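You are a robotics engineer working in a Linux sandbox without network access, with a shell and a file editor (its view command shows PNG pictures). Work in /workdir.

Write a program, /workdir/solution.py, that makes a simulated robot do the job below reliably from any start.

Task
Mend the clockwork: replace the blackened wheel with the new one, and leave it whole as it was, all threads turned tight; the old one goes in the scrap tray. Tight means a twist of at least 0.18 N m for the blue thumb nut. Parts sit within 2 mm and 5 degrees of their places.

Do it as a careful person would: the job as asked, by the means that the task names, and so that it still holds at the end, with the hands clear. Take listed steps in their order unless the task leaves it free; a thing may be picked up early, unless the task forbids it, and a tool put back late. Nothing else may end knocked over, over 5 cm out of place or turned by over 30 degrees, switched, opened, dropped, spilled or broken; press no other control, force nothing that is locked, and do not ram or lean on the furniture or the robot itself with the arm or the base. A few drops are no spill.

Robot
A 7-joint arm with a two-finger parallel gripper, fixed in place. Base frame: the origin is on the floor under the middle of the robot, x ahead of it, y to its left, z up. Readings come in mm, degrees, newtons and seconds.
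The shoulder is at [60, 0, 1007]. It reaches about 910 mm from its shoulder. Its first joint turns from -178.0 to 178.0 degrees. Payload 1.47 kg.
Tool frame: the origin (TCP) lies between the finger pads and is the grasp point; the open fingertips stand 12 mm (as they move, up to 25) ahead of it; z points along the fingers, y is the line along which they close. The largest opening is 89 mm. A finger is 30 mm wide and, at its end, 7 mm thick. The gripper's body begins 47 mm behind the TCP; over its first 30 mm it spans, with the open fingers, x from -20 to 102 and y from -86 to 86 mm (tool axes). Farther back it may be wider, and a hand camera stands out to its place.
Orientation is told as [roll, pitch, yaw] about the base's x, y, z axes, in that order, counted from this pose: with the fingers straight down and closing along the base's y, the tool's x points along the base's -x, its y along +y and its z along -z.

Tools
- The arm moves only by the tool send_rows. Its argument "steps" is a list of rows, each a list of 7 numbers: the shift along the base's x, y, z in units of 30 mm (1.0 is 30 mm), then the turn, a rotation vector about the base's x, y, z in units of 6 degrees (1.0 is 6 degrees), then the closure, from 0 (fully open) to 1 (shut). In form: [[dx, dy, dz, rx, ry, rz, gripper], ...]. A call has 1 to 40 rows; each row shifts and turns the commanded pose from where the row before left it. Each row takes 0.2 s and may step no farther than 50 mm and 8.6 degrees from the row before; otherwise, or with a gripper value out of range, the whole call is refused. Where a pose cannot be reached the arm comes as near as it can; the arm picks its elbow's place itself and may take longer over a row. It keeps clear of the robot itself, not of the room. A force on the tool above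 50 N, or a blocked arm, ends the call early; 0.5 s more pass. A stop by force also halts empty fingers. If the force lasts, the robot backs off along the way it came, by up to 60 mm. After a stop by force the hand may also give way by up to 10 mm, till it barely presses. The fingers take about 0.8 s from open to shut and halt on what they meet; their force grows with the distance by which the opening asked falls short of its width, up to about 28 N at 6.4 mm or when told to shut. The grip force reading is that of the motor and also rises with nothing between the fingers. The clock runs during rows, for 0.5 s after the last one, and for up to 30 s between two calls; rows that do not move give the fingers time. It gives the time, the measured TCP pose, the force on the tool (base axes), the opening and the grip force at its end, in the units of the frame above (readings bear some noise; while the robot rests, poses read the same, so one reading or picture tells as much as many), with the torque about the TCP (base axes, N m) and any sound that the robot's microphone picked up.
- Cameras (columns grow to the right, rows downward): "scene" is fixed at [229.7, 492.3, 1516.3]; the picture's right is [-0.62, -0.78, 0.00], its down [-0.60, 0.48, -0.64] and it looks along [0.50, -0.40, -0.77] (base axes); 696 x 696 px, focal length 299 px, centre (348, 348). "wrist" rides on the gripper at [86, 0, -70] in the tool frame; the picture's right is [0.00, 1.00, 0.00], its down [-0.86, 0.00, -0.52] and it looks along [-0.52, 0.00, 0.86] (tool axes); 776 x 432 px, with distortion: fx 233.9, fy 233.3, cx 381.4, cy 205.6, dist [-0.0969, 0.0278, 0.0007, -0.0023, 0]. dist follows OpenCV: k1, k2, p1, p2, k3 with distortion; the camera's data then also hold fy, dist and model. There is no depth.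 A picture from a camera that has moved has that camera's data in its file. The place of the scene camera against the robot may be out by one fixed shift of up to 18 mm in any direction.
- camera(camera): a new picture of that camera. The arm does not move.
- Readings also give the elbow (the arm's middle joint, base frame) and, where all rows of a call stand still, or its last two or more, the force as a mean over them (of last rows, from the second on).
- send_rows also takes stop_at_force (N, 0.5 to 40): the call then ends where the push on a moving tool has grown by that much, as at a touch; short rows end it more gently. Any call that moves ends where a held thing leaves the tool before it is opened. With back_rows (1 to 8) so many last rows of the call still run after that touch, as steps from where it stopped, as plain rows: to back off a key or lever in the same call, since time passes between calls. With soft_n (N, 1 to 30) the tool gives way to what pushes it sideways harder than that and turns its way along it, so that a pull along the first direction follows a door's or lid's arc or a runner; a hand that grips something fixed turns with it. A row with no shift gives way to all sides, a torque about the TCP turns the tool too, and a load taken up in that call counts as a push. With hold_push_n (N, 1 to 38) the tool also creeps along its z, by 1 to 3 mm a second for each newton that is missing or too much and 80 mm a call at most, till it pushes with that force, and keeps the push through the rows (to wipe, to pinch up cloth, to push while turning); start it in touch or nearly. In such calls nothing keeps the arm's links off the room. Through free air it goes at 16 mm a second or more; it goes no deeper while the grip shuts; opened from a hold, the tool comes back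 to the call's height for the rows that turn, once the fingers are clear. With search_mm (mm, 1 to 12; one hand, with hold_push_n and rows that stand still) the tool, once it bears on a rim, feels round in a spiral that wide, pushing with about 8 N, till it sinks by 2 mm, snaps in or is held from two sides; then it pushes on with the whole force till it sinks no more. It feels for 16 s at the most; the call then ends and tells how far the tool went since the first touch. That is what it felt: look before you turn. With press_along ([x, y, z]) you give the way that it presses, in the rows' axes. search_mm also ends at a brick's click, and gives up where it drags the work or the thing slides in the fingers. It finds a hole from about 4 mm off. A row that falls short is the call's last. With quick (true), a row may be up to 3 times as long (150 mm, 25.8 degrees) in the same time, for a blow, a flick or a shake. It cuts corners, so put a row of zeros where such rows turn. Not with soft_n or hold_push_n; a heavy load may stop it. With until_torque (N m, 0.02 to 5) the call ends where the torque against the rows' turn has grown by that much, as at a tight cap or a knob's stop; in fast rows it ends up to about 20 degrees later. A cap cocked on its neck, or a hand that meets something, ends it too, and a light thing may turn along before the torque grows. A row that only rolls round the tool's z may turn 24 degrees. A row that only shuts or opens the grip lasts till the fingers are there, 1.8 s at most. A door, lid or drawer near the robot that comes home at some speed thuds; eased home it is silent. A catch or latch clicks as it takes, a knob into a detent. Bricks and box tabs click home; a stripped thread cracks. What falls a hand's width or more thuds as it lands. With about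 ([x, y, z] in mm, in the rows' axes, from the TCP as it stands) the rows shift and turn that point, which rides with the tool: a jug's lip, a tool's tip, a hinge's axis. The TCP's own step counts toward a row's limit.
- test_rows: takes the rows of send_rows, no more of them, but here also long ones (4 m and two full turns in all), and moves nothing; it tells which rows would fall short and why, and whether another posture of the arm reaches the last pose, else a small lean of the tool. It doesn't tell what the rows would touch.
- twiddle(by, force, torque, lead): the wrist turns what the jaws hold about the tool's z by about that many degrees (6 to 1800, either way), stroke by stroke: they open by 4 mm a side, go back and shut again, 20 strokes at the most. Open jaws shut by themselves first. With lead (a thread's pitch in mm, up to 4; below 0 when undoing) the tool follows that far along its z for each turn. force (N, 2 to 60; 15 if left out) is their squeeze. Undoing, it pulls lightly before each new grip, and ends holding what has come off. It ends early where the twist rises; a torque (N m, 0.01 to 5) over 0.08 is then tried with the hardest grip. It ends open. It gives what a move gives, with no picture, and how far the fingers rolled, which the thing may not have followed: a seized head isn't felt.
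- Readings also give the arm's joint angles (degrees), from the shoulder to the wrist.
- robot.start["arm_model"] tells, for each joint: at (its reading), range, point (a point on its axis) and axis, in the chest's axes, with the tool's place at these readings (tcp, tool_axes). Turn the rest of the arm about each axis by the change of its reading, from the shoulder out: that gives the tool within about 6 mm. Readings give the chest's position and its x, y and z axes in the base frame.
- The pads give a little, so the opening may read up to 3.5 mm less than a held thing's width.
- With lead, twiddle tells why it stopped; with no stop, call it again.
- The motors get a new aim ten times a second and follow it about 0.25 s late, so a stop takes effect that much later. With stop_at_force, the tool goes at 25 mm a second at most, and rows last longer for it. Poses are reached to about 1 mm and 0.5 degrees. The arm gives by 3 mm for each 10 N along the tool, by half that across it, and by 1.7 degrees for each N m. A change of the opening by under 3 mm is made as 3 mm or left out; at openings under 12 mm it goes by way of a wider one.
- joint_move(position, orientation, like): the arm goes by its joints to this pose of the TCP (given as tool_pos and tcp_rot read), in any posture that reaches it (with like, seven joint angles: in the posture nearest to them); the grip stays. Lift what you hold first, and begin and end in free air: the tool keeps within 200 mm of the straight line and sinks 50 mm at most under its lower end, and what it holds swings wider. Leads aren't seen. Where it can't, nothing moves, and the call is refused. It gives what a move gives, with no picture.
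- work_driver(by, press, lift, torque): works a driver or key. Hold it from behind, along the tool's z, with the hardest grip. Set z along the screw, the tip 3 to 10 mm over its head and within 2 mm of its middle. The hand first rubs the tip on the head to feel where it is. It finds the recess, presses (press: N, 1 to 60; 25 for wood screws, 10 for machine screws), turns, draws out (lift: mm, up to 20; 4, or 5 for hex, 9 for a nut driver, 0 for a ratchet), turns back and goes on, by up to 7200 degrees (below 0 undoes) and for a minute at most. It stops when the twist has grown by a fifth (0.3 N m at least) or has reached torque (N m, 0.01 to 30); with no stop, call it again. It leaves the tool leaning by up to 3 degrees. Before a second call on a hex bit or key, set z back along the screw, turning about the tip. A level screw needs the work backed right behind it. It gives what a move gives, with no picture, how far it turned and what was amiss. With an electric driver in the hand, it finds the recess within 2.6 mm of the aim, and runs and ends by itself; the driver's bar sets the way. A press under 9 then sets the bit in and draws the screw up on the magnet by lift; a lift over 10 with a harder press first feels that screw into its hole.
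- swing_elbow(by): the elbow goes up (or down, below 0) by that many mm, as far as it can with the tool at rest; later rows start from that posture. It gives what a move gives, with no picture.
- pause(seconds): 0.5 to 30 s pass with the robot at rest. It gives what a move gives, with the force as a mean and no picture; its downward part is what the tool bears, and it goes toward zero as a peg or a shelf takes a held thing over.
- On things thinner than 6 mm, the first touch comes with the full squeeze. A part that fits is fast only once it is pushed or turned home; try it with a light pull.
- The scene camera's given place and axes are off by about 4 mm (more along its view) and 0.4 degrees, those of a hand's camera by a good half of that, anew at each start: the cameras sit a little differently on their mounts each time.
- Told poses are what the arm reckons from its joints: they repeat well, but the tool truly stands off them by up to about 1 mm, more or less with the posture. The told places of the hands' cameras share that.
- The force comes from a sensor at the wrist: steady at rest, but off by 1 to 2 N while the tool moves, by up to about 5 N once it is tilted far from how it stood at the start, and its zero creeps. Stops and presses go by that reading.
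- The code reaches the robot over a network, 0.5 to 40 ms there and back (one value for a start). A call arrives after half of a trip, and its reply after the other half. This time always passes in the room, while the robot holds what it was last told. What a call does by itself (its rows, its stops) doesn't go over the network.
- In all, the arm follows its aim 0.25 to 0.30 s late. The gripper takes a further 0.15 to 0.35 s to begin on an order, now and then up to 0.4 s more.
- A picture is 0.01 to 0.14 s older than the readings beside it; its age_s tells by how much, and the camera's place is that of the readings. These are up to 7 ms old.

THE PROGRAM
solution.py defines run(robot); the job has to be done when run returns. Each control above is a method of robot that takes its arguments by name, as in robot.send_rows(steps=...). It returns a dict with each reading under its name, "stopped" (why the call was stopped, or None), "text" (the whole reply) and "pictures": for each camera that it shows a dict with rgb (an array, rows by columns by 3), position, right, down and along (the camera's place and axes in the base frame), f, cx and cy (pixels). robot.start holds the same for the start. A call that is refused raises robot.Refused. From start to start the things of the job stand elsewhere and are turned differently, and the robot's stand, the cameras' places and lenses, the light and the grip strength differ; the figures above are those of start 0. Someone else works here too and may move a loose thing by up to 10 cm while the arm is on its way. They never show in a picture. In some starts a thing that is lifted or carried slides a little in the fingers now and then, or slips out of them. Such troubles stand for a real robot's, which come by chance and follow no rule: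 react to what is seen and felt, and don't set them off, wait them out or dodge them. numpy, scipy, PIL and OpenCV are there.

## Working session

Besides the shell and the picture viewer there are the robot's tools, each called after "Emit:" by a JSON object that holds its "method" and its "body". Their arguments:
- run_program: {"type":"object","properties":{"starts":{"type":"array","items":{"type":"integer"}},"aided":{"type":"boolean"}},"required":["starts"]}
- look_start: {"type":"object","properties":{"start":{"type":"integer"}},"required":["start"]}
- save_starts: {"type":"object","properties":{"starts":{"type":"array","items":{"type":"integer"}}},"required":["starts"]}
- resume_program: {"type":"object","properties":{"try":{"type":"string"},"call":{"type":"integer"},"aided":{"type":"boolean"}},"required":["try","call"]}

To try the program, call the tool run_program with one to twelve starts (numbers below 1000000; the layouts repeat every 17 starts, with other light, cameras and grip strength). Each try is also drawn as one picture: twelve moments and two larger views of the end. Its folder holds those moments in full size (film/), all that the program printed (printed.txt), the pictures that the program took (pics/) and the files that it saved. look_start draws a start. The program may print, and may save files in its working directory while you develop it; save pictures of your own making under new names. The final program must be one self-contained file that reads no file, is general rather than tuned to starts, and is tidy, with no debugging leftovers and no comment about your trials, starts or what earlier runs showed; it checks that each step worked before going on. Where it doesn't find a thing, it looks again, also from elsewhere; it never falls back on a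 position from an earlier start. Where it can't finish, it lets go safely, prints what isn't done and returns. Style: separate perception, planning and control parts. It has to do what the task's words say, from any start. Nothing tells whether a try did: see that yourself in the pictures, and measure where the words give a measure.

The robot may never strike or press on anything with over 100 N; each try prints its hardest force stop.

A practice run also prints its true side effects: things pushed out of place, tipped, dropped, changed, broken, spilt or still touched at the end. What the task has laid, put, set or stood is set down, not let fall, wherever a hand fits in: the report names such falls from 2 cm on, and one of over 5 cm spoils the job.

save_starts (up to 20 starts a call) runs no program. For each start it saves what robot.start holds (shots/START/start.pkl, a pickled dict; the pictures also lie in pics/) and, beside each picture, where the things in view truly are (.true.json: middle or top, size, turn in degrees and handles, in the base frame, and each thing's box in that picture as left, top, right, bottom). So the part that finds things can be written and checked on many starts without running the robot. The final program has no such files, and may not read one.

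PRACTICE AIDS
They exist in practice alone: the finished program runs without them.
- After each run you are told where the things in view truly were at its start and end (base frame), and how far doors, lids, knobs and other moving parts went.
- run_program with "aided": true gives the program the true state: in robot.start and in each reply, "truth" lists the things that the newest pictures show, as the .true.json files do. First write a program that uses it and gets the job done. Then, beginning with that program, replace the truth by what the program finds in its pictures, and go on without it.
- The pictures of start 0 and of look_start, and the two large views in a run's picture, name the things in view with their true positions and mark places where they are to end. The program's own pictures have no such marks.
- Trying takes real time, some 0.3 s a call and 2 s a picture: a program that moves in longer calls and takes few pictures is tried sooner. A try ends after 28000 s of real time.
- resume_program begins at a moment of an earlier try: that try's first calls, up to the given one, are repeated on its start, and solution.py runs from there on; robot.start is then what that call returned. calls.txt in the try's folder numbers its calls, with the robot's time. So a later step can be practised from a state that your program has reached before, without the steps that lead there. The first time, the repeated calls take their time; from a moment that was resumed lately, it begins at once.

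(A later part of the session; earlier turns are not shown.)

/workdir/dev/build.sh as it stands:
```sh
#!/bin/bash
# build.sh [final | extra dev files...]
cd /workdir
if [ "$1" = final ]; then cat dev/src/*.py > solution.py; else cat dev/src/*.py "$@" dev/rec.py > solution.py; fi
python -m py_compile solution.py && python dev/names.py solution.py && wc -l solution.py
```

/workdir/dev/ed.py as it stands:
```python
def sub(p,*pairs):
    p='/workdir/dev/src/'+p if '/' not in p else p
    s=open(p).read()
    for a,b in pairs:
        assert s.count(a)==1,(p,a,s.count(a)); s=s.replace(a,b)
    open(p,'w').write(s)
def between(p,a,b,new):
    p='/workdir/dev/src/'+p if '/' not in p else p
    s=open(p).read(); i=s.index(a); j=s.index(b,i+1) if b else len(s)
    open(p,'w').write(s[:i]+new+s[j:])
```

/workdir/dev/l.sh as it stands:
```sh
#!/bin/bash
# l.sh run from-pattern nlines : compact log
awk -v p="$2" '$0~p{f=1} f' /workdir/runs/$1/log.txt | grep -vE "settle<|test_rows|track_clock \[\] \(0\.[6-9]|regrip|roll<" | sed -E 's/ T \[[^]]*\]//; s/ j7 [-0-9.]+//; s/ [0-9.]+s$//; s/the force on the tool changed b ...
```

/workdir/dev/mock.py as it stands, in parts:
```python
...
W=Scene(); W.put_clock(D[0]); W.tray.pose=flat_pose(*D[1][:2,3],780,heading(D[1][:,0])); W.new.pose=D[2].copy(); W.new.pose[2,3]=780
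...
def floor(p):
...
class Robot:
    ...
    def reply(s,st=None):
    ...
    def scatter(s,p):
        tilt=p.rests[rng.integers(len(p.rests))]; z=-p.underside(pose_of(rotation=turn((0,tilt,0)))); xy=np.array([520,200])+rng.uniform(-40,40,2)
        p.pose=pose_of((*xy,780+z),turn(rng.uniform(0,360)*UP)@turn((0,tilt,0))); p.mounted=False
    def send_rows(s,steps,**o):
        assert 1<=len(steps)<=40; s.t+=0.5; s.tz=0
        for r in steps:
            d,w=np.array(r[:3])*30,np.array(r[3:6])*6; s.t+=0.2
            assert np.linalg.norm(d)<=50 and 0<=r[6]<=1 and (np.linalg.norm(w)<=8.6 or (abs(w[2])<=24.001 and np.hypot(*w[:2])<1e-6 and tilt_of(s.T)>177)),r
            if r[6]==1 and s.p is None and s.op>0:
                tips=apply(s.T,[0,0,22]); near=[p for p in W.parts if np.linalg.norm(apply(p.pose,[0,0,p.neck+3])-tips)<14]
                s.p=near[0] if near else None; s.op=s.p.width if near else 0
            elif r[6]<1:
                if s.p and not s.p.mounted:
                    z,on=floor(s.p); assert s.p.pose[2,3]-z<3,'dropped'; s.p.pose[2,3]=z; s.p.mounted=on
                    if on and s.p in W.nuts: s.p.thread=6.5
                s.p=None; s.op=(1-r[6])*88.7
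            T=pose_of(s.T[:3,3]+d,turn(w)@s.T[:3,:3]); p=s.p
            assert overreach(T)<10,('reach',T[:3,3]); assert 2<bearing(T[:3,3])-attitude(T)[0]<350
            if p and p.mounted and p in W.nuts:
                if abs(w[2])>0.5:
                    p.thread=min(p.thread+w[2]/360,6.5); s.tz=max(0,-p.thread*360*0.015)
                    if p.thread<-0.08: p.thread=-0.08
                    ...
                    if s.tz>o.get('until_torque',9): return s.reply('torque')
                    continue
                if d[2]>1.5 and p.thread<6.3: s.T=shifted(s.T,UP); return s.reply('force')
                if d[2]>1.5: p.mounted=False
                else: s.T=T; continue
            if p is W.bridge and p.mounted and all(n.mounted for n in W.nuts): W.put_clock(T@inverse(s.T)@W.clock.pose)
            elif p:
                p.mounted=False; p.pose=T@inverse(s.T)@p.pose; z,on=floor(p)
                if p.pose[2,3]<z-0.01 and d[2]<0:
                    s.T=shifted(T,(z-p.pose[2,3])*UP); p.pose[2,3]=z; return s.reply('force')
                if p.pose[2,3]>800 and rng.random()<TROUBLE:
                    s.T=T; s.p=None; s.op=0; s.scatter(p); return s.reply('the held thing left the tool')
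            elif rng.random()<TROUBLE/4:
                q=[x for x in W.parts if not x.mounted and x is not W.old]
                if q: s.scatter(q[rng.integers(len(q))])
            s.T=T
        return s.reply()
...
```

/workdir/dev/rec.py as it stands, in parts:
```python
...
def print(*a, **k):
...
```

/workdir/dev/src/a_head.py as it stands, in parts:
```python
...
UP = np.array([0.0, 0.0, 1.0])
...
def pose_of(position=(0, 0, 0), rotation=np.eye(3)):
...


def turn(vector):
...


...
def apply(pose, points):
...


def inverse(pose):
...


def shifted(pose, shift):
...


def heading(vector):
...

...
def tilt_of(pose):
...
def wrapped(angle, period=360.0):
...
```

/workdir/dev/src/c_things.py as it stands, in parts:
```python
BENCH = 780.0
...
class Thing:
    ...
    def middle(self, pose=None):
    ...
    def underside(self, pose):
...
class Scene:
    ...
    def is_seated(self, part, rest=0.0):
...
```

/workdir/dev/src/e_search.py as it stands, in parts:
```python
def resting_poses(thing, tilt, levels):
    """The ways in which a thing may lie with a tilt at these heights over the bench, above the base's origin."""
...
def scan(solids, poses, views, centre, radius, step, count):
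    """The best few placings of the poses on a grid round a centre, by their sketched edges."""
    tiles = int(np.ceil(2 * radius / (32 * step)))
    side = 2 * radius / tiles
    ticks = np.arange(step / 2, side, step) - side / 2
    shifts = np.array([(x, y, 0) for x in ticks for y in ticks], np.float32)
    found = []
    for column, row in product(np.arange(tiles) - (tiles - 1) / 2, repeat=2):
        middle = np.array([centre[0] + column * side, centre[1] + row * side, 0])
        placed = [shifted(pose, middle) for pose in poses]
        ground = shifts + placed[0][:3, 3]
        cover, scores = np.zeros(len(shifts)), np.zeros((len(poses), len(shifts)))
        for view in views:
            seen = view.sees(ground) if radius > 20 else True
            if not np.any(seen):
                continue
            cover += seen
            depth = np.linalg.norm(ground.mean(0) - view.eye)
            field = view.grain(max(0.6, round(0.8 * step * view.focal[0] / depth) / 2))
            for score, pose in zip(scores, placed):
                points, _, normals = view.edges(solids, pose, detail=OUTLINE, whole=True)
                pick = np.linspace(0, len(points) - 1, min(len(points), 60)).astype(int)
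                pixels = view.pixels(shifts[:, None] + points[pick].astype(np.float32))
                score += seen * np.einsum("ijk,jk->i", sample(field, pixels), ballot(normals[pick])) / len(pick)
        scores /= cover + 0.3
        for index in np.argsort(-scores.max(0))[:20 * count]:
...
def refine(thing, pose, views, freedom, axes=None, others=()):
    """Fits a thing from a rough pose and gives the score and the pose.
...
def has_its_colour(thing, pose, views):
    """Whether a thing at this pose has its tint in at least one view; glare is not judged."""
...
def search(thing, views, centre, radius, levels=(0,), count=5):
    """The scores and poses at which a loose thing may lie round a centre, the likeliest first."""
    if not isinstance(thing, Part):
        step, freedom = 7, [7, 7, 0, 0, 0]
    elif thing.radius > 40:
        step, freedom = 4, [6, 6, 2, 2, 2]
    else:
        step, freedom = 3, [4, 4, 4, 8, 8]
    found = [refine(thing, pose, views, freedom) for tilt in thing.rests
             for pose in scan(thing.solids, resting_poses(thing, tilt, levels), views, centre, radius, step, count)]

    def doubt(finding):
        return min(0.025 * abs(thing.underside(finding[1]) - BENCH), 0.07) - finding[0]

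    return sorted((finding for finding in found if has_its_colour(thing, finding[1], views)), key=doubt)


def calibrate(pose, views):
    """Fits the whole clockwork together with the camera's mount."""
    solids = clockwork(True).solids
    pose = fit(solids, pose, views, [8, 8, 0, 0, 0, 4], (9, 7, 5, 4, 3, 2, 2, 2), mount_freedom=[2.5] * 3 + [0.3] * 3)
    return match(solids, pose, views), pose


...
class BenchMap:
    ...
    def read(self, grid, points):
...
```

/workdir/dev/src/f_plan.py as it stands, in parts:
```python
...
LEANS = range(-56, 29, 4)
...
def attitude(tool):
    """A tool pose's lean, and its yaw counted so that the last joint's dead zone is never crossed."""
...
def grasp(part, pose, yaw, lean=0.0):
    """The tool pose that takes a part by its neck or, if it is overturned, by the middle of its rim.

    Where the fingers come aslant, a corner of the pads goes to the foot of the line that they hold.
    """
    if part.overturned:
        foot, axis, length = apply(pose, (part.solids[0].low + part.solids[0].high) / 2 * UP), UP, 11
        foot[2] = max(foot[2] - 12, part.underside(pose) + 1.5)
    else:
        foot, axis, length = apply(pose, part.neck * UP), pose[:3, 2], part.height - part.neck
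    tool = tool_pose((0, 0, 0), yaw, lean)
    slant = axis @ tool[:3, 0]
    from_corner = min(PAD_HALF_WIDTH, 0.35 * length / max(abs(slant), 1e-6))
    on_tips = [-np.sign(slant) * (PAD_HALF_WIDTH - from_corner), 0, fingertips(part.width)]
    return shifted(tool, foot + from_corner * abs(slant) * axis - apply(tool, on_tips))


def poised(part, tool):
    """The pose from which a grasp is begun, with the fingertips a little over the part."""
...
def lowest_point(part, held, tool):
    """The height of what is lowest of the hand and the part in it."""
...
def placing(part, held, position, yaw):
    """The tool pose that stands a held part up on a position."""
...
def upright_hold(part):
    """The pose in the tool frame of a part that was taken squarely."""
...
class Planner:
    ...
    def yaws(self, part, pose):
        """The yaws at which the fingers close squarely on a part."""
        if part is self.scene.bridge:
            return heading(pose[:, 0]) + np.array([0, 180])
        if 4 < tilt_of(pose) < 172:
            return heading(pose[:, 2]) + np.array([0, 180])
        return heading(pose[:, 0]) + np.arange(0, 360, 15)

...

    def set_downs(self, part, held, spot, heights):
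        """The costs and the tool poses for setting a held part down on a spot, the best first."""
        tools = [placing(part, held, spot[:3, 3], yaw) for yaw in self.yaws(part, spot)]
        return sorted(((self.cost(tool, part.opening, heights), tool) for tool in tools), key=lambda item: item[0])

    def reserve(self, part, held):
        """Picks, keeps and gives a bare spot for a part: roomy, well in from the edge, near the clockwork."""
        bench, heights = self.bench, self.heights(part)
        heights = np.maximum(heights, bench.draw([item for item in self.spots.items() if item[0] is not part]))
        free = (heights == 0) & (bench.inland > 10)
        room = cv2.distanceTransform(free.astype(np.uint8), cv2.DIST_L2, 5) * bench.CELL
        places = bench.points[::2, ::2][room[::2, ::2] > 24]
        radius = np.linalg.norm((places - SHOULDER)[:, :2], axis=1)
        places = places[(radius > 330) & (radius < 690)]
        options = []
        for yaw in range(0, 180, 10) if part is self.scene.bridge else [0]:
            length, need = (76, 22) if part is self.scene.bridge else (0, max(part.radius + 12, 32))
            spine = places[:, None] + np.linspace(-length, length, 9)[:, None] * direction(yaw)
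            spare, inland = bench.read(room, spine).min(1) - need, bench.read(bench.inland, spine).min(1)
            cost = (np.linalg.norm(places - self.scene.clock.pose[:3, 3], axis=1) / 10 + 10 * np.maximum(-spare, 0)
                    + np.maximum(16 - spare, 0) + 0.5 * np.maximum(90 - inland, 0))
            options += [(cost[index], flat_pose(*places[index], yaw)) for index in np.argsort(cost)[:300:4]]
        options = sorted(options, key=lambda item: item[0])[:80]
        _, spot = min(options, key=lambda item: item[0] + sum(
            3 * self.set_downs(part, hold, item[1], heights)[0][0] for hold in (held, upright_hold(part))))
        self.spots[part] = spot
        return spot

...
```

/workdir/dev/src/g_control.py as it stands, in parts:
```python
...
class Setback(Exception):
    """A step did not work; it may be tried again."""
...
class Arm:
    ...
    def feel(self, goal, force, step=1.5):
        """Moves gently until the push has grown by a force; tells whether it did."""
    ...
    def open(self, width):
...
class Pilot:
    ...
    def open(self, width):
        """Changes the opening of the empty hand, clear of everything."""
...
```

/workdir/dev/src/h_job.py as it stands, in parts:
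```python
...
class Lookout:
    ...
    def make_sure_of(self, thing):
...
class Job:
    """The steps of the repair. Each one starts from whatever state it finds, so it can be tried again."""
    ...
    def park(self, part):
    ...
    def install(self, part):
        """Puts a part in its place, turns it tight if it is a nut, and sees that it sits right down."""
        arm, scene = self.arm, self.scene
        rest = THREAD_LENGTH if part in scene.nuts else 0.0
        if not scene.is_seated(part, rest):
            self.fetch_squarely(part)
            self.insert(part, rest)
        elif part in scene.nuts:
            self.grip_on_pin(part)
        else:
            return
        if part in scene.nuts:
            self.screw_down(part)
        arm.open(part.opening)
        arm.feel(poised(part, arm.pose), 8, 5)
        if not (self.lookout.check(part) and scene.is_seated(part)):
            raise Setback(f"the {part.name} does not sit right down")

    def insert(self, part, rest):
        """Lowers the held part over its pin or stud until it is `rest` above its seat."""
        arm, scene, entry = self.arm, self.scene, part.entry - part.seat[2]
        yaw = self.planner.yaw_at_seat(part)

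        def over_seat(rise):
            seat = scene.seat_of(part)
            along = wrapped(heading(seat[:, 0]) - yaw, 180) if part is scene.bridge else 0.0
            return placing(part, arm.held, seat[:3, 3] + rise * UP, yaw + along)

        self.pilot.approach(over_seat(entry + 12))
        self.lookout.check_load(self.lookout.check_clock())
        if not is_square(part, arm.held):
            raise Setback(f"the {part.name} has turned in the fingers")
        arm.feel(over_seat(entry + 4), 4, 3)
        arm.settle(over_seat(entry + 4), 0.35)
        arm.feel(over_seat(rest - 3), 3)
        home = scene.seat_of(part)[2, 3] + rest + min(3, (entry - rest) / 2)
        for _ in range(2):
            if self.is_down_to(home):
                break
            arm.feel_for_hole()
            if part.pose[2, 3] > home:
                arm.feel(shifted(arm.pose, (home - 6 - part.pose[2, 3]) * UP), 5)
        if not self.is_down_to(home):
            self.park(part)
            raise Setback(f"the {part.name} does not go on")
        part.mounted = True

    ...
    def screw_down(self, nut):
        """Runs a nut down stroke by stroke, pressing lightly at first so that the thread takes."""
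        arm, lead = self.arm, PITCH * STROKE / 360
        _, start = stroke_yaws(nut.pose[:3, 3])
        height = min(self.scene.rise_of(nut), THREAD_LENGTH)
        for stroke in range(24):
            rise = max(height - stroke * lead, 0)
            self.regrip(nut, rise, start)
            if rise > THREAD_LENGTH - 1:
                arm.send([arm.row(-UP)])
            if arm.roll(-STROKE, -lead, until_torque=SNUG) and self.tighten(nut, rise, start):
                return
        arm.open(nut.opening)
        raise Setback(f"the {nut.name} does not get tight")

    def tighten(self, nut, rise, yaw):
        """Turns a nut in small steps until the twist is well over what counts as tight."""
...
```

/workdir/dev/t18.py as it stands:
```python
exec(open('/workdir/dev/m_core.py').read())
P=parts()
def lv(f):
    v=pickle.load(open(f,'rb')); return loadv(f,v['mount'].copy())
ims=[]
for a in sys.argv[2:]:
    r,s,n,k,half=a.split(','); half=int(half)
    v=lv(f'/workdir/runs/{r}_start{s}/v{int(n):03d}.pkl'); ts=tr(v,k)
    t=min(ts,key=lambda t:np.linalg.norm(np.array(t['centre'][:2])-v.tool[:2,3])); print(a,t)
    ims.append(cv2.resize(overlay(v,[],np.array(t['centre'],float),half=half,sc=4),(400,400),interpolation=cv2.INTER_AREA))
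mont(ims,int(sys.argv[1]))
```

```bash
cd /workdir && dev/l.sh 015_start111 "bridge slipped" 26 200 | grep -vE "move<|open<open"
```

```text
PRINT Setback: the bridge slipped out of the fingers.
#204 wait t 374.5 [673.7, -50.4, 888.1] [-0.3, -0.2, 176.7] F [-0.46, 0.42, -0.23] op 0.0 22.6  
#205 open<rise t 375.7 [673.7, -50.4, 888.1] [-0.3, -0.2, 176.7] F [-0.46, 0.39, -0.24] op 14.0 0.1  
#206 feel<rise t 376.7 [673.7, -50.5, 895.7] [0.2, -0.1, 176.7] F [-0.5, 0.0, 0.4] op 14.0 0.2  
#213 v20    on_its_pin ['bridge'] (0.70, [674.1 -50.5 836.5] y-3.2 t0.0)  ERR [ 1.1  0.5 -0.5] tilt 0
    search ['bridge'] ((0.23, [683.3 -67.6 792.1] y176.8 t5.2), (0.18, [694.8  33.4 777.8] y176.9 t2.5), (0.18, [659.9 -95.9 779.2] y177.2 t8.5), (0.16, [670.4 -75.3 804.8] y172.9 t1.9), (0.16, [698.1
#216 feel<approach t 406.9 [674.5, -50.2, 878.7] [0.1, 0.2, 176.7] F [-0.4, 0.4, 0.2] op 27.6 0.1  
#217 v21#219 feel<grip t 409.2 [673.2, -50.5, 862.5] [-0.4, 0.0, 176.7] F [-0.3, 0.3, 0.1] op 27.6 0.3  
#221 shut<grip t 411.4 [674.0, -50.4, 862.8] [0.1, 0.2, 176.7] F [-0.49, 0.32, -0.46] op 16.0 28.1  
#222 feel<fetch t 413.4 [673.5, -50.3, 887.5] [0.1, 0.2, 176.7] F [-0.3, 0.3, -1.8] op 16.0 28.2  
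#223 feel<rise t 414.5 [673.8, -50.4, 896.3] [-0.4, 0.0, 176.7] F [-0.1, 0.3, -1.7] op 16.0 28.1  
#225 feel<approach t 423.2 [674.7, 92.2, 836.2] [-0.2, -0.1, 0.1] F [-0.5, 0.3, -1.4] op 16.0 27.7  
#226 v22    in_hand ['bridge'] (0.38, [675.2  92.4 812.3] y-180.0 t0.2)  HELD [-0.5  0.2 23.9] y0.1 t180.0 slant 0.0 ERR [-0.8  0.4  2.3] tilt 1
#227 feel<set_down t 425.5 [675.4, 92.0, 814.3] [0.3, -0.1, 0.1] F [-0.5, 0.3, -1.4] op 16.0 27.4  
#228 feel<set_down t 427.4 [675.9, 91.2, 807.3] [-0.3, 0.2, 0.1] F [-0.5, 0.2, 0.1] op 16.0 28.3 row 7: FORCE 
#229 open<set_down t 428.6 [676.0, 91.2, 807.3] [-0.3, 0.2, 0.1] F [-0.42, 0.18, 0.34] op 31.6 0.0  
#230 feel<set_down t 430.0 [675.7, 91.2, 823.1] [0.2, 0.3, 0.1] F [-0.5, 0.0, 0.2] op 31.6 0.0  
#231 v23    confirm ['bridge'] (0.64, [677.8  91.6 780. ] y-180.0 t0.0)  ERR [0.8 0.6 0. ] tilt 0
STEP park silver wheel
```

```bash
cd /workdir && python - <<'E'
exec(open('dev/ed.py').read())
between('e_search.py','    found = [refine(thing, pose, views, freedom) for tilt','def calibrate(','''    found = []
    for tilt in thing.rests:
        on_bench = thing.middle(resting_poses(thing, tilt, (0,))[0])[2]
        for rough in scan(thing.solids, resting_poses(thing, tilt, levels), views, centre, radius, step, count):
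            score, pose = refine(thing, rough, views, freedom)
            raised = thing.middle(pose)[2] - on_bench
            if has_its_colour(thing, pose, views):
                found.append((score - np.interp(raised, [-20, -1, 1, 3], [2, 0, 0, 0.07]), score, pose))
    return [finding[1:] for finding in sorted(found, key=lambda finding: -finding[0])]


''')
sub('e_search.py',('''    """The scores and poses at which a loose thing may lie round a centre, the likeliest first."""''',
'''    """The scores and poses at which a loose thing may lie round a centre, the likeliest first.

    A pose counts for a little less if it is raised over the bench, and for far less if it is sunk into it.
    """'''))
between('h_job.py','        if part in scene.nuts:\n            self.screw_down','    def insert(','''        fast = part not in scene.nuts or self.screw_down(part)
        arm.open(part.opening)
        arm.feel(poised(part, arm.pose), 8, 5)
        self.lookout.make_sure_of(part)
        if not (fast and scene.is_seated(part)):
            if part.mounted:
                self.park(part)
            raise Setback(f"the {part.name} did not go right home")

''')
sub('h_job.py',('''        """Runs a nut down stroke by stroke, pressing lightly at first so that the thread takes."""''',
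'''        """Runs a nut down in strokes, pressing lightly at first so that the thread takes; tells if it got tight."""'''),
('''and self.tighten(nut, rise, start):
                return
        arm.open(nut.opening)
        raise Setback(f"the {nut.name} does not get tight")
''','''and self.tighten(nut, rise, start):
                return True
        return False
'''))
E
dev/build.sh; python dev/t19.py 015,111,59,nut 015,111,62,nut 015,3,60,nut; python dev/mock.py 3 5 0.01 | tail -12
```

```text
1752 solution.py
015,111,59,nut [775.0, -148.0, 786.0] 180 14.1s
    0.72 [ 1. -0. -0.] t175 u-1.4 | 0.72 [1. 0. 0.] t174 u-1.4 | 0.82 [ 1. -0. -3.] t0 u-3.0 | 0.46 [-2.  9.  8.] t19 u5.6
015,111,62,nut [775.0, -148.0, 786.0] 180 15.2s
    0.71 [ 1.  0. -0.] t177 u-1.2 | 0.71 [ 1.  0. -1.] t176 u-1.6 | 0.78 [ 1.  0. -3.] t4 u-3.8 | 0.47 [-2.  4.  6.] t73 u-0.7
015,3,60,nut [707.0, 21.0, 786.0] 0 13.5s
    0.86 [-0. -1.  0.] t1 u-0.4 | 0.84 [25. 71. -1.] t2 u-1.4 | 0.64 [25. 71.  2.] t176 u0.8 | 0.65 [-0. -1.  3.] t179 u2.3
Setback: the spot for the second thumb nut is not clear.
Setback: the spot for the second thumb nut is not clear.
Setback: the second thumb nut slipped out of the fingers.
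Setback: the second thumb nut slipped out of the fingers.
Setback: the second thumb nut slipped out of the fingers.
Setback: the spot for the second thumb nut is not clear.
Stopped: too many setbacks. Not done: take off the second thumb nut; take off the bridge; take off the silver wheel; take off the copper wheel; put the blackened wheel in the scrap tray; fit the new wheel; fit the copper wheel; fit the silver wheel; fit the bridge; fit the first thumb nut; fit the second thumb nut; leave the clockwork in its place; see that the blackened wheel lies in the scrap tray.
Setback: the spot for the second thumb nut is not clear.
Setback: the spot for the second thumb nut is not clear.
Setback: the spot for the second thumb nut is not clear.
While withdrawing: too many setbacks.
END t 443 [('blacke', True), ('new wh', False), ('first ', False), ('second', False)] False [2297, 2297] [-24.  16.]
```

```bash
cd /workdir && python - <<'E'
exec(open('dev/ed.py').read())
sub('f_plan.py',("4 < tilt_of(pose) < 172","4 < tilt_of(pose) < 168"),("part.underside(pose) + 1.5)","part.underside(pose) + 1.5, BENCH + 1.5)"))
sub('dev/mock.py',
("np.linalg.norm(apply(p.pose,[0,0,p.neck+3])-tips)<14]","np.linalg.norm(apply(p.pose,[0,0,p.solids[0].low if p.overturned else p.neck+3])-tips)<18]"),
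("p.mounted=False\n    def send_rows","p.mounted=False; p.overturned=tilt>70\n    def send_rows"),
("z,on=floor(s.p); assert s.p.pose[2,3]-z<3,'dropped'; s.p.pose[2,3]=z; s.p.mounted=on",
 "z,on=floor(s.p); q=s.p; gap=q.underside(q.pose)-z; tl=tilt_of(q.pose); assert gap<(12 if q.overturned else 3),('dropped',gap); rest=min(q.rests,key=lambda r:abs(r-tl)); q.overturned and print('   tumble',round(tl),'->',round(rest),'gap',round(gap,1),'lean',round(attitude(s.T)[1])); q.overturned=rest>70; q.pose=pose_of(q.pose[:3,3],turn(heading(q.pose[:,2])*UP)@turn((0,rest,0))) if tl>4 else q.pose; q.pose[2,3]+=z-q.underside(q.pose); s.p.mounted=on"),
('''if p.pose[2,3]<z-0.01 and d[2]<0:
                    s.T=shifted(T,(z-p.pose[2,3])*UP); p.pose[2,3]=z; return s.reply('force')''','''u=lowest_point(p,inverse(T)@p.pose,T)
                if u<z-0.01 and d[2]<0:
                    s.T=shifted(T,(z-u)*UP); p.pose[2,3]+=z-u; return s.reply('force')'''),
("s.p=near[0] if near else None;","s.p=near[0] if near else None; s.p and s.p.overturned and print('   rim grip',s.p.name,round(tilt_of(s.p.pose)),'lean',round(attitude(s.T)[1]));"))
E
dev/build.sh; python dev/mock.py 3 5 0.004 | tail -32 | cut -c1-150
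```

```text
1752 solution.py
Setback: the fingers missed the bridge.
Setback: the fingers missed the bridge.
Setback: the fingers missed the bridge.
Setback: the fingers missed the bridge.
Setback: the fingers missed the bridge.
Setback: the fingers missed the bridge.
Setback: the fingers missed the bridge.
Setback: the fingers missed the bridge.
Stopped: too many setbacks. Not done: make room for the work; take off the first thumb nut; take off the second thumb nut; take off the bridge; take o
END t 78 [('blacke', True), ('new wh', False)] False [-7, -7] [0. 0.]
```

```bash
cd /workdir && python - <<'E'
exec(open('dev/ed.py').read())
sub('dev/mock.py',("near=[p for p in W.parts if np.linalg.norm(apply(p.pose,[0,0,p.solids[0].low if p.overturned else p.neck+3])-tips)<18]","dd=lambda p:np.linalg.norm(apply(p.pose,[0,0,p.solids[0].low if p.overturned else p.neck+3])-tips); near=sorted([p for p in W.parts if dd(p)<18],key=dd)"))
E
python dev/mock.py 3 5 0.004 | tail -32 | cut -c1-150;  python dev/mock.py 12 7 0.004 | tail -32 | cut -c1-150
```

```text
Setback: the silver wheel slipped out of the fingers.
Setback: the blackened wheel slipped out of the fingers.
Setback: the new wheel is not where it was.
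The first thumb nut took a twist of 0.36 N m.
The second thumb nut took a twist of 0.36 N m.
The clockwork is mended, and the blackened wheel lies in the scrap tray.
END t 737 [] True [-24, -24] [0. 0.]
Setback: the copper wheel slipped out of the fingers.
The first thumb nut took a twist of 0.36 N m.
Setback: the second thumb nut is not where it was.
   rim grip second thumb nut 180 lean -56
   tumble 96 -> 90 gap 0.0 lean 28
   rim grip second thumb nut 90 lean 24
   tumble 10 -> 0 gap 9.5 lean -56
The second thumb nut took a twist of 0.36 N m.
The clockwork is mended, and the blackened wheel lies in the scrap tray.
END t 764 [] True [-24, -24] [-0.  0.]
```

```bash
cd /workdir && cat > dev/x_flip.py <<'E'

# ---- DEV: overturn parts on purpose ----
_steps = Job.steps
def _overturn(self, part):
    global slant_of
    keep = slant_of
    for _ in range(3):
        if tilt_of(part.pose) > 120: break
        slant_of = lambda held: wrapped(keep(held) + 180)
        try:
            part.overturned = True
            self.park(part)
        finally:
            slant_of = keep
        print('DEV', part.name, 'tilt', round(tilt_of(part.pose)))
def _dev_steps(self):
    for step in _steps(self):
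        if step[0] == 'fit the new wheel':
            for part in (self.scene.nuts[0], self.scene.silver, self.scene.copper, self.scene.new):
                yield 'overturn', _overturn.__get__(self), part
        yield step
Job.steps = _dev_steps
E
dev/build.sh dev/x_flip.py; python dev/mock.py 12 7 0 | tail -32 | cut -c1-150
```

```text
1774 solution.py
CRASH AssertionError(('dropped', np.float64(5.464253934434964)))
Stopped: ('dropped', np.float64(5.464253934434964)). Not done: overturn; overturn; overturn; overturn; fit the new wheel; fit the copper wheel; fit th
CRASH AssertionError(('dropped', np.float64(5.464253934434964)))
While withdrawing: ('dropped', np.float64(5.464253934434964)).
CRASH AssertionError(('dropped', np.float64(5.464253934434964)))
While withdrawing: ('dropped', np.float64(5.464253934434964)).
END t 348 [('new wh', False), ('copper', False), ('silver', False), ('bridge', False), ('first ', False), ('second', False)] True [2297, 2297] [-24.  
```

```bash
cd /workdir && sed -i "s/assert gap<(12 if q.overturned else 3)/assert gap<(12 if q.overturned or tl>20 else 3)/" dev/mock.py && python dev/mock.py 12 7 0 | tail -32 | cut -c1-150
```

```text
DEV first thumb nut tilt 90
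   rim grip first thumb nut 90 lean -32
   tumble 114 -> 90 gap -0.0 lean -56
DEV first thumb nut tilt 90
   rim grip first thumb nut 90 lean -32
   tumble 114 -> 90 gap -0.0 lean -56
DEV first thumb nut tilt 90
Setback: the fingers missed the silver wheel.
Setback: the fingers missed the silver wheel.
Setback: the fingers missed the silver wheel.
Setback: the fingers missed the silver wheel.
Setback: the fingers missed the silver wheel.
Setback: the fingers missed the silver wheel.
Setback: the fingers missed the silver wheel.
Setback: the fingers missed the silver wheel.
Stopped: too many setbacks. Not done: overturn; overturn; overturn; fit the new wheel; fit the copper wheel; fit the silver wheel; fit the bridge; fit
END t 603 [('new wh', False), ('copper', False), ('silver', False), ('bridge', False), ('first ', False), ('second', False)] True [2297, 2297] [-24.  
```

```bash
cd /workdir && python - <<'E'
exec(open('dev/ed.py').read())
between('f_plan.py','    def set_downs(self','    def reserve(','''    def set_downs(self, part, held, spot, heights):
        """The costs and the tool poses for setting a held part down on a spot, the best first.

        An overturned part may need a second turn, so there has to be room for taking it again.
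        """
        def cost(tool):
            yaw, lean = attitude(tool)
            again = [(yaw + 180, lean), (yaw, LEANS[0] + LEANS[-1] - lean)] if part.overturned else []
            return self.cost(tool, part.opening, heights) + min(
                (self.cost(grasp(part, tool @ held, *way), part.opening, heights) for way in again), default=0)

        tools = [placing(part, held, spot[:3, 3], yaw) for yaw in self.yaws(part, spot)]
        return sorted(((cost(tool), tool) for tool in tools), key=lambda item: item[0])

''')
sub('f_plan.py',('''        _, spot = min(options, key=lambda item: item[0] + sum(
            3 * self.set_downs(part, hold, item[1], heights)[0][0] for hold in (held, upright_hold(part))))
''','''        holds = [held] if part.overturned else [held, upright_hold(part)]
        _, spot = min(options, key=lambda item: item[0] + 6 * np.mean(
            [self.set_downs(part, hold, item[1], heights)[0][0] for hold in holds]))
'''))
sub('dev/mock.py',("tips=apply(s.T,[0,0,22]);","tips=apply(s.T,[0,0,22]); [setattr(p,'overturned',s.op>2*p.solids[0].radius+5) for p in W.parts if p.period==72];"))
E
dev/build.sh dev/x_flip.py; time python dev/mock.py 12 7 0 | tail -52 | cut -c1-150 | paste -sd' ' | sed 's/  */ /g'
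```

```text
1784 solution.py
DEV first thumb nut tilt 90 rim grip first thumb nut 90 lean 28 CRASH AssertionError(('dropped', np.float64(12.543102551392963))) Stopped: ('dropped', np.float64(12.543102551392963)). Not done: overturn; overturn; overturn; overturn; fit the new wheel; fit the copper wheel; fit t CRASH AssertionError(('dropped', np.float64(12.543102551392963))) While withdrawing: ('dropped', np.float64(12.543102551392963)). CRASH AssertionError(('dropped', np.float64(12.543102551392963))) While withdrawing: ('dropped', np.float64(12.543102551392963)). END t 387 [('new wh', False), ('copper', False), ('silver', False), ('bridge', False), ('first ', False), ('second', False)] True [2297, 2297] [-24. 
real	0m16.631s
user	0m16.101s
sys	0m0.246s
```

```bash
cd /workdir && sed -i "s/assert gap<(12 if/assert gap<(18 if/" dev/mock.py && time python dev/mock.py 12 7 0 | tail -52 | cut -c1-150 | paste -sd' ' | sed 's/  */ /g'
```

```text
DEV first thumb nut tilt 90 rim grip first thumb nut 90 lean 28 tumble 174 -> 180 gap 12.5 lean -56 DEV first thumb nut tilt 180 rim grip silver wheel 0 lean 28 tumble 84 -> 53 gap -0.0 lean -56 DEV silver wheel tilt 53 rim grip silver wheel 53 lean 24 tumble 133 -> 146 gap 3.2 lean -56 DEV silver wheel tilt 146 rim grip copper wheel 0 lean 28 tumble 84 -> 36 gap -0.0 lean -56 DEV copper wheel tilt 36 rim grip copper wheel 36 lean 28 tumble 120 -> 138 gap -0.0 lean -56 DEV copper wheel tilt 138 rim grip new wheel 2 lean 28 tumble 85 -> 132 gap -0.0 lean -56 DEV new wheel tilt 132 rim grip new wheel 132 lean -56 tumble 48 -> 16 gap 0.0 lean 28 rim grip copper wheel 138 lean -56 tumble 54 -> 36 gap -0.0 lean 28 rim grip silver wheel 146 lean -56 tumble 62 -> 53 gap -0.0 lean 28 rim grip first thumb nut 180 lean 28 tumble 96 -> 90 gap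 5.2 lean -56 rim grip first thumb nut 90 lean 28 tumble 6 -> 0 gap 10.4 lean -56 The first thumb nut took a twist of 0.36 N m. The second thumb nut took a twist of 0.36 N m. The clockwork is mended, and the blackened wheel lies in the scrap tray. END t 1058 [] True [-24, -24] [-0. 0.]
real	0m53.529s
user	0m47.019s
sys	0m0.328s
```

Emit:
{"method": "run_program", "body": {"starts": [102,110,114,116], "aided": true}}

```text
start 102: the program ran to its end; ended at 1637 s after 645 calls; force stops 0; side effects: none; picture: runs/016_start102/film.png
truly, at the start (base frame, mm): clockwork plate middle [636.0, 194.0, 817.0], turned -51.0 degrees; new wheel middle [541.0, 354.0, 795.0], turned 154.0 degrees; copper third wheel middle [612.0, 175.0, 821.0], turned -51.0 degrees; silver escape wheel middle [633.0, 150.0, 821.0], turned -51.0 degrees; brass bridge middle [612.0, 175.0, 841.0], turned -51.0 degrees; blue thumb nut middle [567.0, 231.0, 851.0], turned -51.0 degrees; blue thumb nut middle [658.0, 119.0, 851.0], turned -51.0 degrees; blackened wheel middle [592.0, 200.0, 821.0], turned -51.0 degrees; clock scrap top [375.0, 410.0, 784.0], turned -45.0 degrees
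truly, at the end (base frame, mm): 
truly, parts that move: battery tester test key slides from 0 (shut) to 3 (open) mm: -0 at the start, -0 to -0 on the way, -0 at the end; parts meter test key slides from 0 (shut) to 3 (open) mm: -0 at the start, -0 to -0 on the way, -0 at the end; battery charger power switch slides from 0 (shut) to 12 (open) mm: 0 at the start, 0 to 0 on the way, 0 at the end; repair bench left top drawer slides from 0 (shut) to 384 (open) mm: 0 at the start, 0 to 0 on the way, 0 at the end
DEV first thumb nut tilt 90
DEV first thumb nut tilt 176
DEV silver wheel tilt 53
DEV silver wheel tilt 178
DEV copper wheel tilt 42
DEV copper wheel tilt 0
DEV copper wheel tilt 40
Stopped: the new wheel cannot be found. Not done: overturn; fit the new wheel; fit the copper wheel; fit the silver wheel; fit the bridge; fit the first thumb nut; fit the second thumb nut; leave the clockwork in its place; see that the blackened wheel lies in the scrap tray.

start 110: the program ran to its end; ended at 1204 s after 495 calls; force stops 0; side effects: none; picture: runs/016_start110/film.png
truly, at the start (base frame, mm): clockwork plate middle [659.0, 127.0, 817.0], turned -38.0 degrees; new wheel middle [530.0, 213.0, 795.0], turned 104.0 degrees; copper third wheel middle [641.0, 103.0, 821.0], turned -38.0 degrees; silver escape wheel middle [666.0, 83.0, 821.0], turned -38.0 degrees; brass bridge middle [641.0, 103.0, 841.0], turned -38.0 degrees; blue thumb nut middle [584.0, 147.0, 851.0], turned -38.0 degrees; blue thumb nut middle [698.0, 59.0, 851.0], turned -38.0 degrees; blackened wheel middle [616.0, 123.0, 821.0], turned -38.0 degrees; clock scrap top [410.0, 375.0, 784.0], turned -45.0 degrees; wheel stand middle [470.0, 272.0, 791.0], turned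 -135.0 degrees; scrap tray middle [410.0, 375.0, 791.0], turned -45.0 degrees; flux remover pad middle [399.0, 541.0, 795.0], turned -45.0 degrees; sponge middle [244.0, 527.0, 796.0], turned -25.0 degrees
truly, at the end (base frame, mm): clockwork plate middle [646.0, 137.0, 817.0], turned -38.0 degrees; new wheel middle [530.0, 213.0, 795.0], turned 104.0 degrees; copper third wheel middle [510.0, 421.0, 795.0], turned -30.0 degrees; silver escape wheel middle [544.0, 327.0, 795.0], turned -118.0 degrees; brass bridge middle [710.0, 228.0, 784.0], turned -40.0 degrees; blue thumb nut middle [583.0, 276.0, 786.0], turned -172.0 degrees; blue thumb nut middle [605.0, 340.0, 786.0], turned 63.0 degrees; blackened wheel middle [411.0, 375.0, 799.0], turned -30.0 degrees; clock scrap top [410.0, 375.0, 784.0], turned -45.0 degrees; sponge middle [244.0, 527.0, 796.0], turned -25.0 degrees; solder reel middle [357.0, 654.0, 794.0], turned -45.0 degrees; flux remover pad middle [399.0, 541.0, 795.0], turned -45.0 degrees
truly, parts that move: parts meter test key slides from 0 (shut) to 3 (open) mm: -0 at the start, -0 to -0 on the way, -0 at the end; battery tester test key slides from 0 (shut) to 3 (open) mm: -0 at the start, -0 to -0 on the way, -0 at the end; repair bench left top drawer slides from 0 (shut) to 384 (open) mm: 0 at the start, 0 to 0 on the way, 0 at the end; battery charger power switch slides from 0 (shut) to 12 (open) mm: 0 at the start, 0 to 0 on the way, 0 at the end
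Setback: the clockwork did not slide all the way.
DEV first thumb nut tilt 88
DEV first thumb nut tilt 178
Stopped: the silver wheel cannot be found. Not done: overturn; overturn; overturn; fit the new wheel; fit the copper wheel; fit the silver wheel; fit the bridge; fit the first thumb nut; fit the second thumb nut; leave the clockwork in its place; see that the blackened wheel lies in the scrap tray.

start 114: the program ran to its end; ended at 1087 s after 514 calls; force stops 0; side effects: none; picture: runs/016_start114/film.png
truly, at the start (base frame, mm): clockwork plate middle [717.0, 174.0, 817.0], turned -37.0 degrees; new wheel middle [604.0, 301.0, 795.0], turned 46.0 degrees; copper third wheel middle [700.0, 150.0, 821.0], turned -37.0 degrees; silver escape wheel middle [725.0, 131.0, 821.0], turned -37.0 degrees; brass bridge middle [700.0, 150.0, 841.0], turned -37.0 degrees; blue thumb nut middle [642.0, 193.0, 851.0], turned -37.0 degrees; blue thumb nut middle [758.0, 107.0, 851.0], turned -37.0 degrees; blackened wheel middle [674.0, 169.0, 821.0], turned -37.0 degrees; clock scrap top [445.0, 339.0, 784.0], turned -45.0 degrees; scrap tray middle [445.0, 339.0, 791.0], turned -45.0 degrees; flux remover pad middle [435.0, 506.0, 795.0], turned -45.0 degrees; sponge middle [279.0, 491.0, 796.0], turned -25.0 degrees; wheel stand middle [506.0, 237.0, 791.0], turned -135.0 degrees; solder reel middle [392.0, 619.0, 794.0], turned -45.0 degrees; faulty circuit board middle [551.0, 580.0, 790.0], turned -45.0 degrees; silicone mat middle [551.0, 580.0, 782.0], turned -45.0 degrees
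truly, at the end (base frame, mm): clockwork plate middle [700.0, 171.0, 817.0], turned -38.0 degrees; new wheel middle [604.0, 301.0, 795.0], turned 46.0 degrees; copper third wheel middle [670.0, 323.0, 795.0], turned -45.0 degrees; silver escape wheel middle [542.0, 168.0, 795.0], turned -168.0 degrees; brass bridge middle [669.0, 59.0, 784.0], turned -40.0 degrees; blue thumb nut middle [567.0, 107.0, 792.0], turned 164.0 degrees; blue thumb nut middle [581.0, 380.0, 786.0], turned 78.0 degrees; blackened wheel middle [446.0, 341.0, 799.0], turned -30.0 degrees; clock scrap top [445.0, 340.0, 784.0], turned -45.0 degrees; wheel stand middle [506.0, 237.0, 791.0], turned -135.0 degrees; small motor middle [739.0, 301.0, 798.0], turned -45.0 degrees; scrap tray middle [445.0, 340.0, 791.0], turned -45.0 degrees; capacitor middle [718.0, 364.0, 795.0], turned -45.0 degrees; relay middle [668.0, 400.0, 790.0], turned -30.0 degrees; double-a battery middle [834.0, 240.0, 787.0], turned -45.0 degrees; suspect relay middle [654.0, 470.0, 790.0], turned -55.0 degrees
truly, parts that move: parts meter test key slides from 0 (shut) to 3 (open) mm: -0 at the start, -0 to -0 on the way, -0 at the end; battery tester test key slides from 0 (shut) to 3 (open) mm: -0 at the start, -0 to -0 on the way, -0 at the end; repair bench left top drawer slides from 0 (shut) to 384 (open) mm: 0 at the start, 0 to 0 on the way, 0 at the end
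DEV first thumb nut tilt 89
DEV first thumb nut tilt 0
DEV first thumb nut tilt 90
DEV silver wheel tilt 54
Setback: the silver wheel is not where it was.
Setback: the silver wheel is not where it was.
Setback: the silver wheel is not where it was.
Setback: the silver wheel is not where it was.
Setback: the silver wheel is not where it was.
Setback: the silver wheel is not where it was.
Setback: the silver wheel is not where it was.
Setback: the silver wheel is not where it was.
Stopped: too many setbacks. Not done: overturn; overturn; overturn; fit the new wheel; fit the copper wheel; fit the silver wheel; fit the bridge; fit the first thumb nut; fit the second thumb nut; leave the clockwork in its place; see that the blackened wheel lies in the scrap tray.

start 116: the program ran to its end; ended at 2305 s after 1091 calls; force stops 0; side effects: none; picture: runs/016_start116/film.png
truly, at the start (base frame, mm): clockwork plate middle [723.0, 154.0, 817.0], turned -94.0 degrees; new wheel middle [593.0, 350.0, 795.0], turned 165.0 degrees; copper third wheel middle [693.0, 156.0, 821.0], turned -94.0 degrees; silver escape wheel middle [690.0, 124.0, 821.0], turned -94.0 degrees; brass bridge middle [693.0, 156.0, 841.0], turned -94.0 degrees; blue thumb nut middle [698.0, 228.0, 851.0], turned -94.0 degrees; blue thumb nut middle [687.0, 84.0, 851.0], turned -94.0 degrees; blackened wheel middle [695.0, 188.0, 821.0], turned -94.0 degrees; clock scrap top [445.0, 410.0, 784.0], turned -45.0 degrees; wheel stand middle [506.0, 308.0, 791.0], turned -135.0 degrees; scrap tray middle [445.0, 410.0, 791.0], turned -45.0 degrees
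truly, at the end (base frame, mm): 
truly, parts that move: parts meter test key slides from 0 (shut) to 3 (open) mm: -0 at the start, -0 to -0 on the way, -0 at the end; battery tester test key slides from 0 (shut) to 3 (open) mm: -0 at the start, -0 to -0 on the way, -0 at the end; repair bench left top drawer slides from 0 (shut) to 384 (open) mm: 0 at the start, 0 to 0 on the way, 0 at the end
Setback: the first thumb nut is not where it was.
DEV first thumb nut tilt 90
DEV first thumb nut tilt 178
DEV silver wheel tilt 54
DEV silver wheel tilt 145
DEV copper wheel tilt 37
DEV copper wheel tilt 32
DEV copper wheel tilt 39
DEV new wheel tilt 133
Setback: the spot for the copper wheel is not clear.
Setback: the copper wheel did not go right home.
Setback: the copper wheel did not go right home.
Setback: the copper wheel did not go right home.
Setback: the copper wheel did not go right home.
Setback: the copper wheel does not go on.
Stopped: the silver wheel cannot be found. Not done: fit the silver wheel; fit the bridge; fit the first thumb nut; fit the second thumb nut; leave the clockwork in its place; see that the blackened wheel lies in the scrap tray.
```

```bash
cd /workdir; cat > dev/s.sh <<'E'
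#!/bin/bash
# s.sh run from-pattern nlines : only perception + key moves
dev/l.sh $1 "$2" 2000 400 | grep -vE "move<|rise|open<|feel<approach|wait" | sed -E 's/^(.*search \[[^]]*\] \(\([^)]*\), \([^)]*\)).*/\1/; s/ F \[[^]]*\]//; s/#[0-9]+ v[0-9]+#/#/g; s/ t [0-9.]+ / /' | cut -c1-${4:-170} | head -${3:-40}
E
chmod +x dev/s.sh; dev/s.sh 016_start110 "DEV first thumb nut tilt 178" 26; echo; dev/s.sh 016_start114 "DEV silver wheel tilt 54" 8
```

```text
PRINT DEV first thumb nut tilt 178
STEP _overturn silver wheel
#354 v41    confirm ['silver wheel'] (0.48, [532.6 348.2 780. ] y-31.0 t0.0)  ERR [-0.4 -0.8  0. ] tilt 0
#356 feel<grip [527.1, 345.9, 816.4] [-0.3, -28.4, 16.4] op 52.7 0.1  
#362 shut<grip [527.8, 347.3, 816.5] [0.0, -28.1, 16.3] op 40.0 27.3  
#367 v42    in_hand ['silver wheel'] (0.23, [537.8 335.5 827.2] y-142.3 t84.0)  HELD [14.6 -0.8 37.7] y-139.3 t152.0 slant 152.0 ERR [-0.8  0.5  1.8] tilt 86
#368 feel<set_down [560.6, 298.0, 818.1] [-0.1, 56.0, -59.6] op 40.0 27.2  
#369 feel<set_down [560.9, 298.4, 809.4] [0.1, 56.1, -59.7] op 40.0 27.2 row 8: FORCE 
#371 feel<set_down [560.8, 298.1, 857.8] [0.1, 56.0, -59.7] op 57.4 0.2  
#379 v45    search ['silver wheel'] ((0.18, [595.7 267.9 787.5] y-154.1 t56.6)) 
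#385 v48    search ['silver wheel'] ((0.28, [704.8 129.2 808.9] y5.2 t149.1), (0.24, [710.1 115.3 788.2] y152.8 t56.0)
#391 v51    on_its_pin ['silver wheel'] (0.04, [652.6  93.5 804.6] y18.8 t0.0)  ERR [ 108.6 -233.5   24.6] tilt 53
    search ['silver wheel'] ((0.27, [698.1 127.7 817.9] y127.6 t177.8), (0.27, [692.7 135.2 818.6] y118.0 t152.2)
#397 v54    search ['silver wheel'] ((0.19, [586.2 287.6 806.7] y-6.1 t140.5)) 
#403 v57    search ['silver wheel'] ((0.52, [537.3 337.6 785.1] y-20.2 t52.6), (0.52, [537.3 337.5 785.1] y-20.9 t52.6)
#409 v60    search ['silver wheel'] ((0.22, [535.7 232.3 808. ] y72.2 t149.5), (0.20, [586.3 287.5 806.5] y-5.6 t141.5)
#418 v63    search ['silver wheel'] ((0.33, [ 956.3 -237.   808.6] y-101.6 t147.3), (0.38, [ 949.6 -212.7  797.6] y-4.9 t52.0)
#424 v66    search ['silver wheel'] ((0.16, [1074.7 -171.6  808.1] y20.0 t147.3), (0.14, [1001.7 -223.9  811.2] y141.3 t171.7)
#432 v69    on_its_pin ['silver wheel'] (0.04, [652.6  93.3 804. ] y27.9 t0.0)  ERR [ 108.6 -233.7   24. ] tilt 53
    search ['silver wheel'] ((0.41, [592.9 134.7 812.2] y-120.4 t52.0), (0.27, [688.2 134.  817.8] y117.1 t145.4)
#438 v72    on_its_pin ['silver wheel'] (0.02, [652.5  93.3 811.7] y27.7 t0.0)  ERR [ 108.5 -233.7   31.7] tilt 53
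    search ['silver wheel'] ((0.18, [715.7 134.3 786.6] y-97.7 t57.2), (0.15, [714.6 119.2 786.3] y-161.1 t54.7)
#446 v75    search ['silver wheel'] ((0.19, [867.  -58.9 788.4] y168.5 t56.4), (0.19, [898.2 -37.8 786.3] y-83.8 t52.1)
#454 v78    search ['silver wheel'] ((0.19, [853.2  38.8 808.1] y-158.1 t142.4), (0.18, [843.7  55.8 808.6] y169.0 t141.5)
#464 v81    on_its_pin ['silver wheel'] (0.04, [651.9  93.5 810.3] y19.5 t0.0)  ERR [ 107.9 -233.5   30.3] tilt 53
    search ['silver wheel'] ((0.17, [679.9  84.2 809.8] y116.5 t178.6), (0.14, [650.1  63.7 789.5] y0.9 t61.4)

PRINT DEV silver wheel tilt 54
#413 v51    confirm ['silver wheel'] (0.25, [551.4 176.2 787.1] y-57.8 t53.5)  ERR [-0.2  0.9  1. ] tilt 54
PRINT Setback: the silver wheel is not where it was.
#422 v54    on_its_pin ['silver wheel'] (-0.03, [706.2 128.3 808.3] y25.7 t0.0)  ERR [164.2 -39.7  28.3] tilt 54
    search ['silver wheel'] ((0.51, [550.2 176.1 786.3] y-74.5 t54.2), (0.22, [541.2 167.4 810.1] y130.0 t175.3)
#427 v55    confirm ['silver wheel'] (0.21, [550.6 176.5 787.1] y-43.8 t53.4)  ERR [-0.9  1.1  1. ] tilt 54
PRINT Setback: the silver wheel is not where it was.
#436 v58    on_its_pin ['silver wheel'] (-0.03, [705.9 128.5 807. ] y-36.7 t0.0)  ERR [163.9 -39.5  27. ] tilt 54
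```

```bash
cd /workdir && python dev/t18.py 3 016,110,43,silver,35 016,110,44,silver,35 016,110,45,silver,35 016,110,58,silver,35 016,110,59,silver,35 016,110,60,silver,35 | cut -c1-170 | head -1; dev/s.sh 016_start102 "DEV copper wheel tilt 42" 40 | grep -v "feel<" 
```

```text
016,110,43,silver,35 {'name': 'silver escape wheel', 'centre': [544.0, 327.0, 795.0], 'size': [41.0, 41.0, 30.0], 'yaw': -118.0, 'tilt': 53, 'foot_top_z': [762.0, 827.0]}
PRINT DEV copper wheel tilt 42
#463 v62    confirm ['copper wheel'] (0.42, [476.  178.4 789. ] y130.2 t40.3) 
#468 shut<grip [474.9, 174.0, 812.7] [-0.3, 56.0, -103.0] op 45.4 27.0  
#473 v63    in_hand ['copper wheel'] (0.28, [474.7 196.  837. ] y-179.1 t124.2)  HELD [-17.1  -0.6  17. ] y-96.1 t83.7 slant -83.7
#485 v66    on_its_pin ['copper wheel'] (0.01, [602.7 172.9 820.4] y-27.2 t0.0) 
    search ['copper wheel'] ((0.56, [485.5 212.3 779.8] y52.0 t0.1), (0.23, [520.  263.1 784.8] y178.1 t35.4)
PRINT DEV copper wheel tilt 0
#490 v67    confirm ['copper wheel'] (0.40, [485.8 212.8 780. ] y52.4 t0.0) 
#492 shut<grip [481.1, 212.8, 809.4] [0.2, -27.9, 6.9] op 46.4 27.8  
#497 v68    in_hand ['copper wheel'] (0.33, [483.2 212.3 831.2] y-20.9 t84.0)  HELD [ 9.7 -0.8 28.2] y130.8 t152.0 slant 152.0
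#509 v71    on_its_pin ['copper wheel'] (0.00, [602.3 173.1 820.8] y-44.7 t0.0) 
    search ['copper wheel'] ((0.60, [473.6 178.7 785.5] y98.5 t40.2), (0.55, [478.9 195.9 806.9] y14.1 t139.4)
PRINT DEV copper wheel tilt 40
STEP _overturn new wheel
#514 v72    confirm ['new wheel'] (0.57, [541.8 354.7 780. ] y10.2 t0.0) 
#522 shut<grip [538.1, 356.6, 807.7] [-0.1, -27.8, -35.0] op 50.6 27.8  
#527 v73    in_hand ['new wheel'] (0.33, [547.5 364.7 834.1] y38.9 t83.8)  HELD [ 9.4 -0.  26.4] y132.1 t152.0 slant 152.0
#539 v76    on_its_pin ['new wheel'] (0.01, [582.1 197.8 804.3] y12.8 t0.0) 
    search ['new wheel'] ((0.34, [556.9 346.7 816.5] y163.0 t168.8), (0.23, [509.9 273.3 782.8] y144.9 t16.0)
#545 v79    search ['new wheel'] ((0.56, [373.9 412.6 783. ] y130.5 t4.7), (0.55, [374.  412.8 782.4] y-86.2 t5.4)
#551 v82    on_its_pin ['new wheel'] (0.01, [582.7 198.5 816. ] y-52.6 t0.0) 
    search ['new wheel'] ((0.23, [511.5 271.8 783.1] y96.6 t21.0), (0.21, [562.8 344.3 783.6] y136.8 t13.0)
#557 v85    search ['new wheel'] ((0.72, [374.7 411.5 783.3] y57.8 t0.7), (0.46, [372.2 408.6 780. ] y57.4 t13.3)
#563 v88    on_its_pin ['new wheel'] (0.03, [583.1 198.4 812.8] y-29.1 t0.0) 
    search ['new wheel'] ((0.33, [430.3 296.3 840.6] y163.6 t167.8), (0.22, [474.8 179.2 782.7] y160.0 t19.6)
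#569 v91    search ['new wheel'] ((0.71, [374.5 409.1 788. ] y58.3 t0.6), (0.71, [374.5 409.1 788. ] y58.5 t0.6)
#575 v94    on_its_pin ['new wheel'] (0.01, [582.8 198.1 806.4] y1.4 t0.0) 
    search ['new wheel'] ((0.21, [649.7 223.9 782.5] y-162.4 t17.9), (0.20, [514.9 270.3 779.2] y31.4 t5.2)
```

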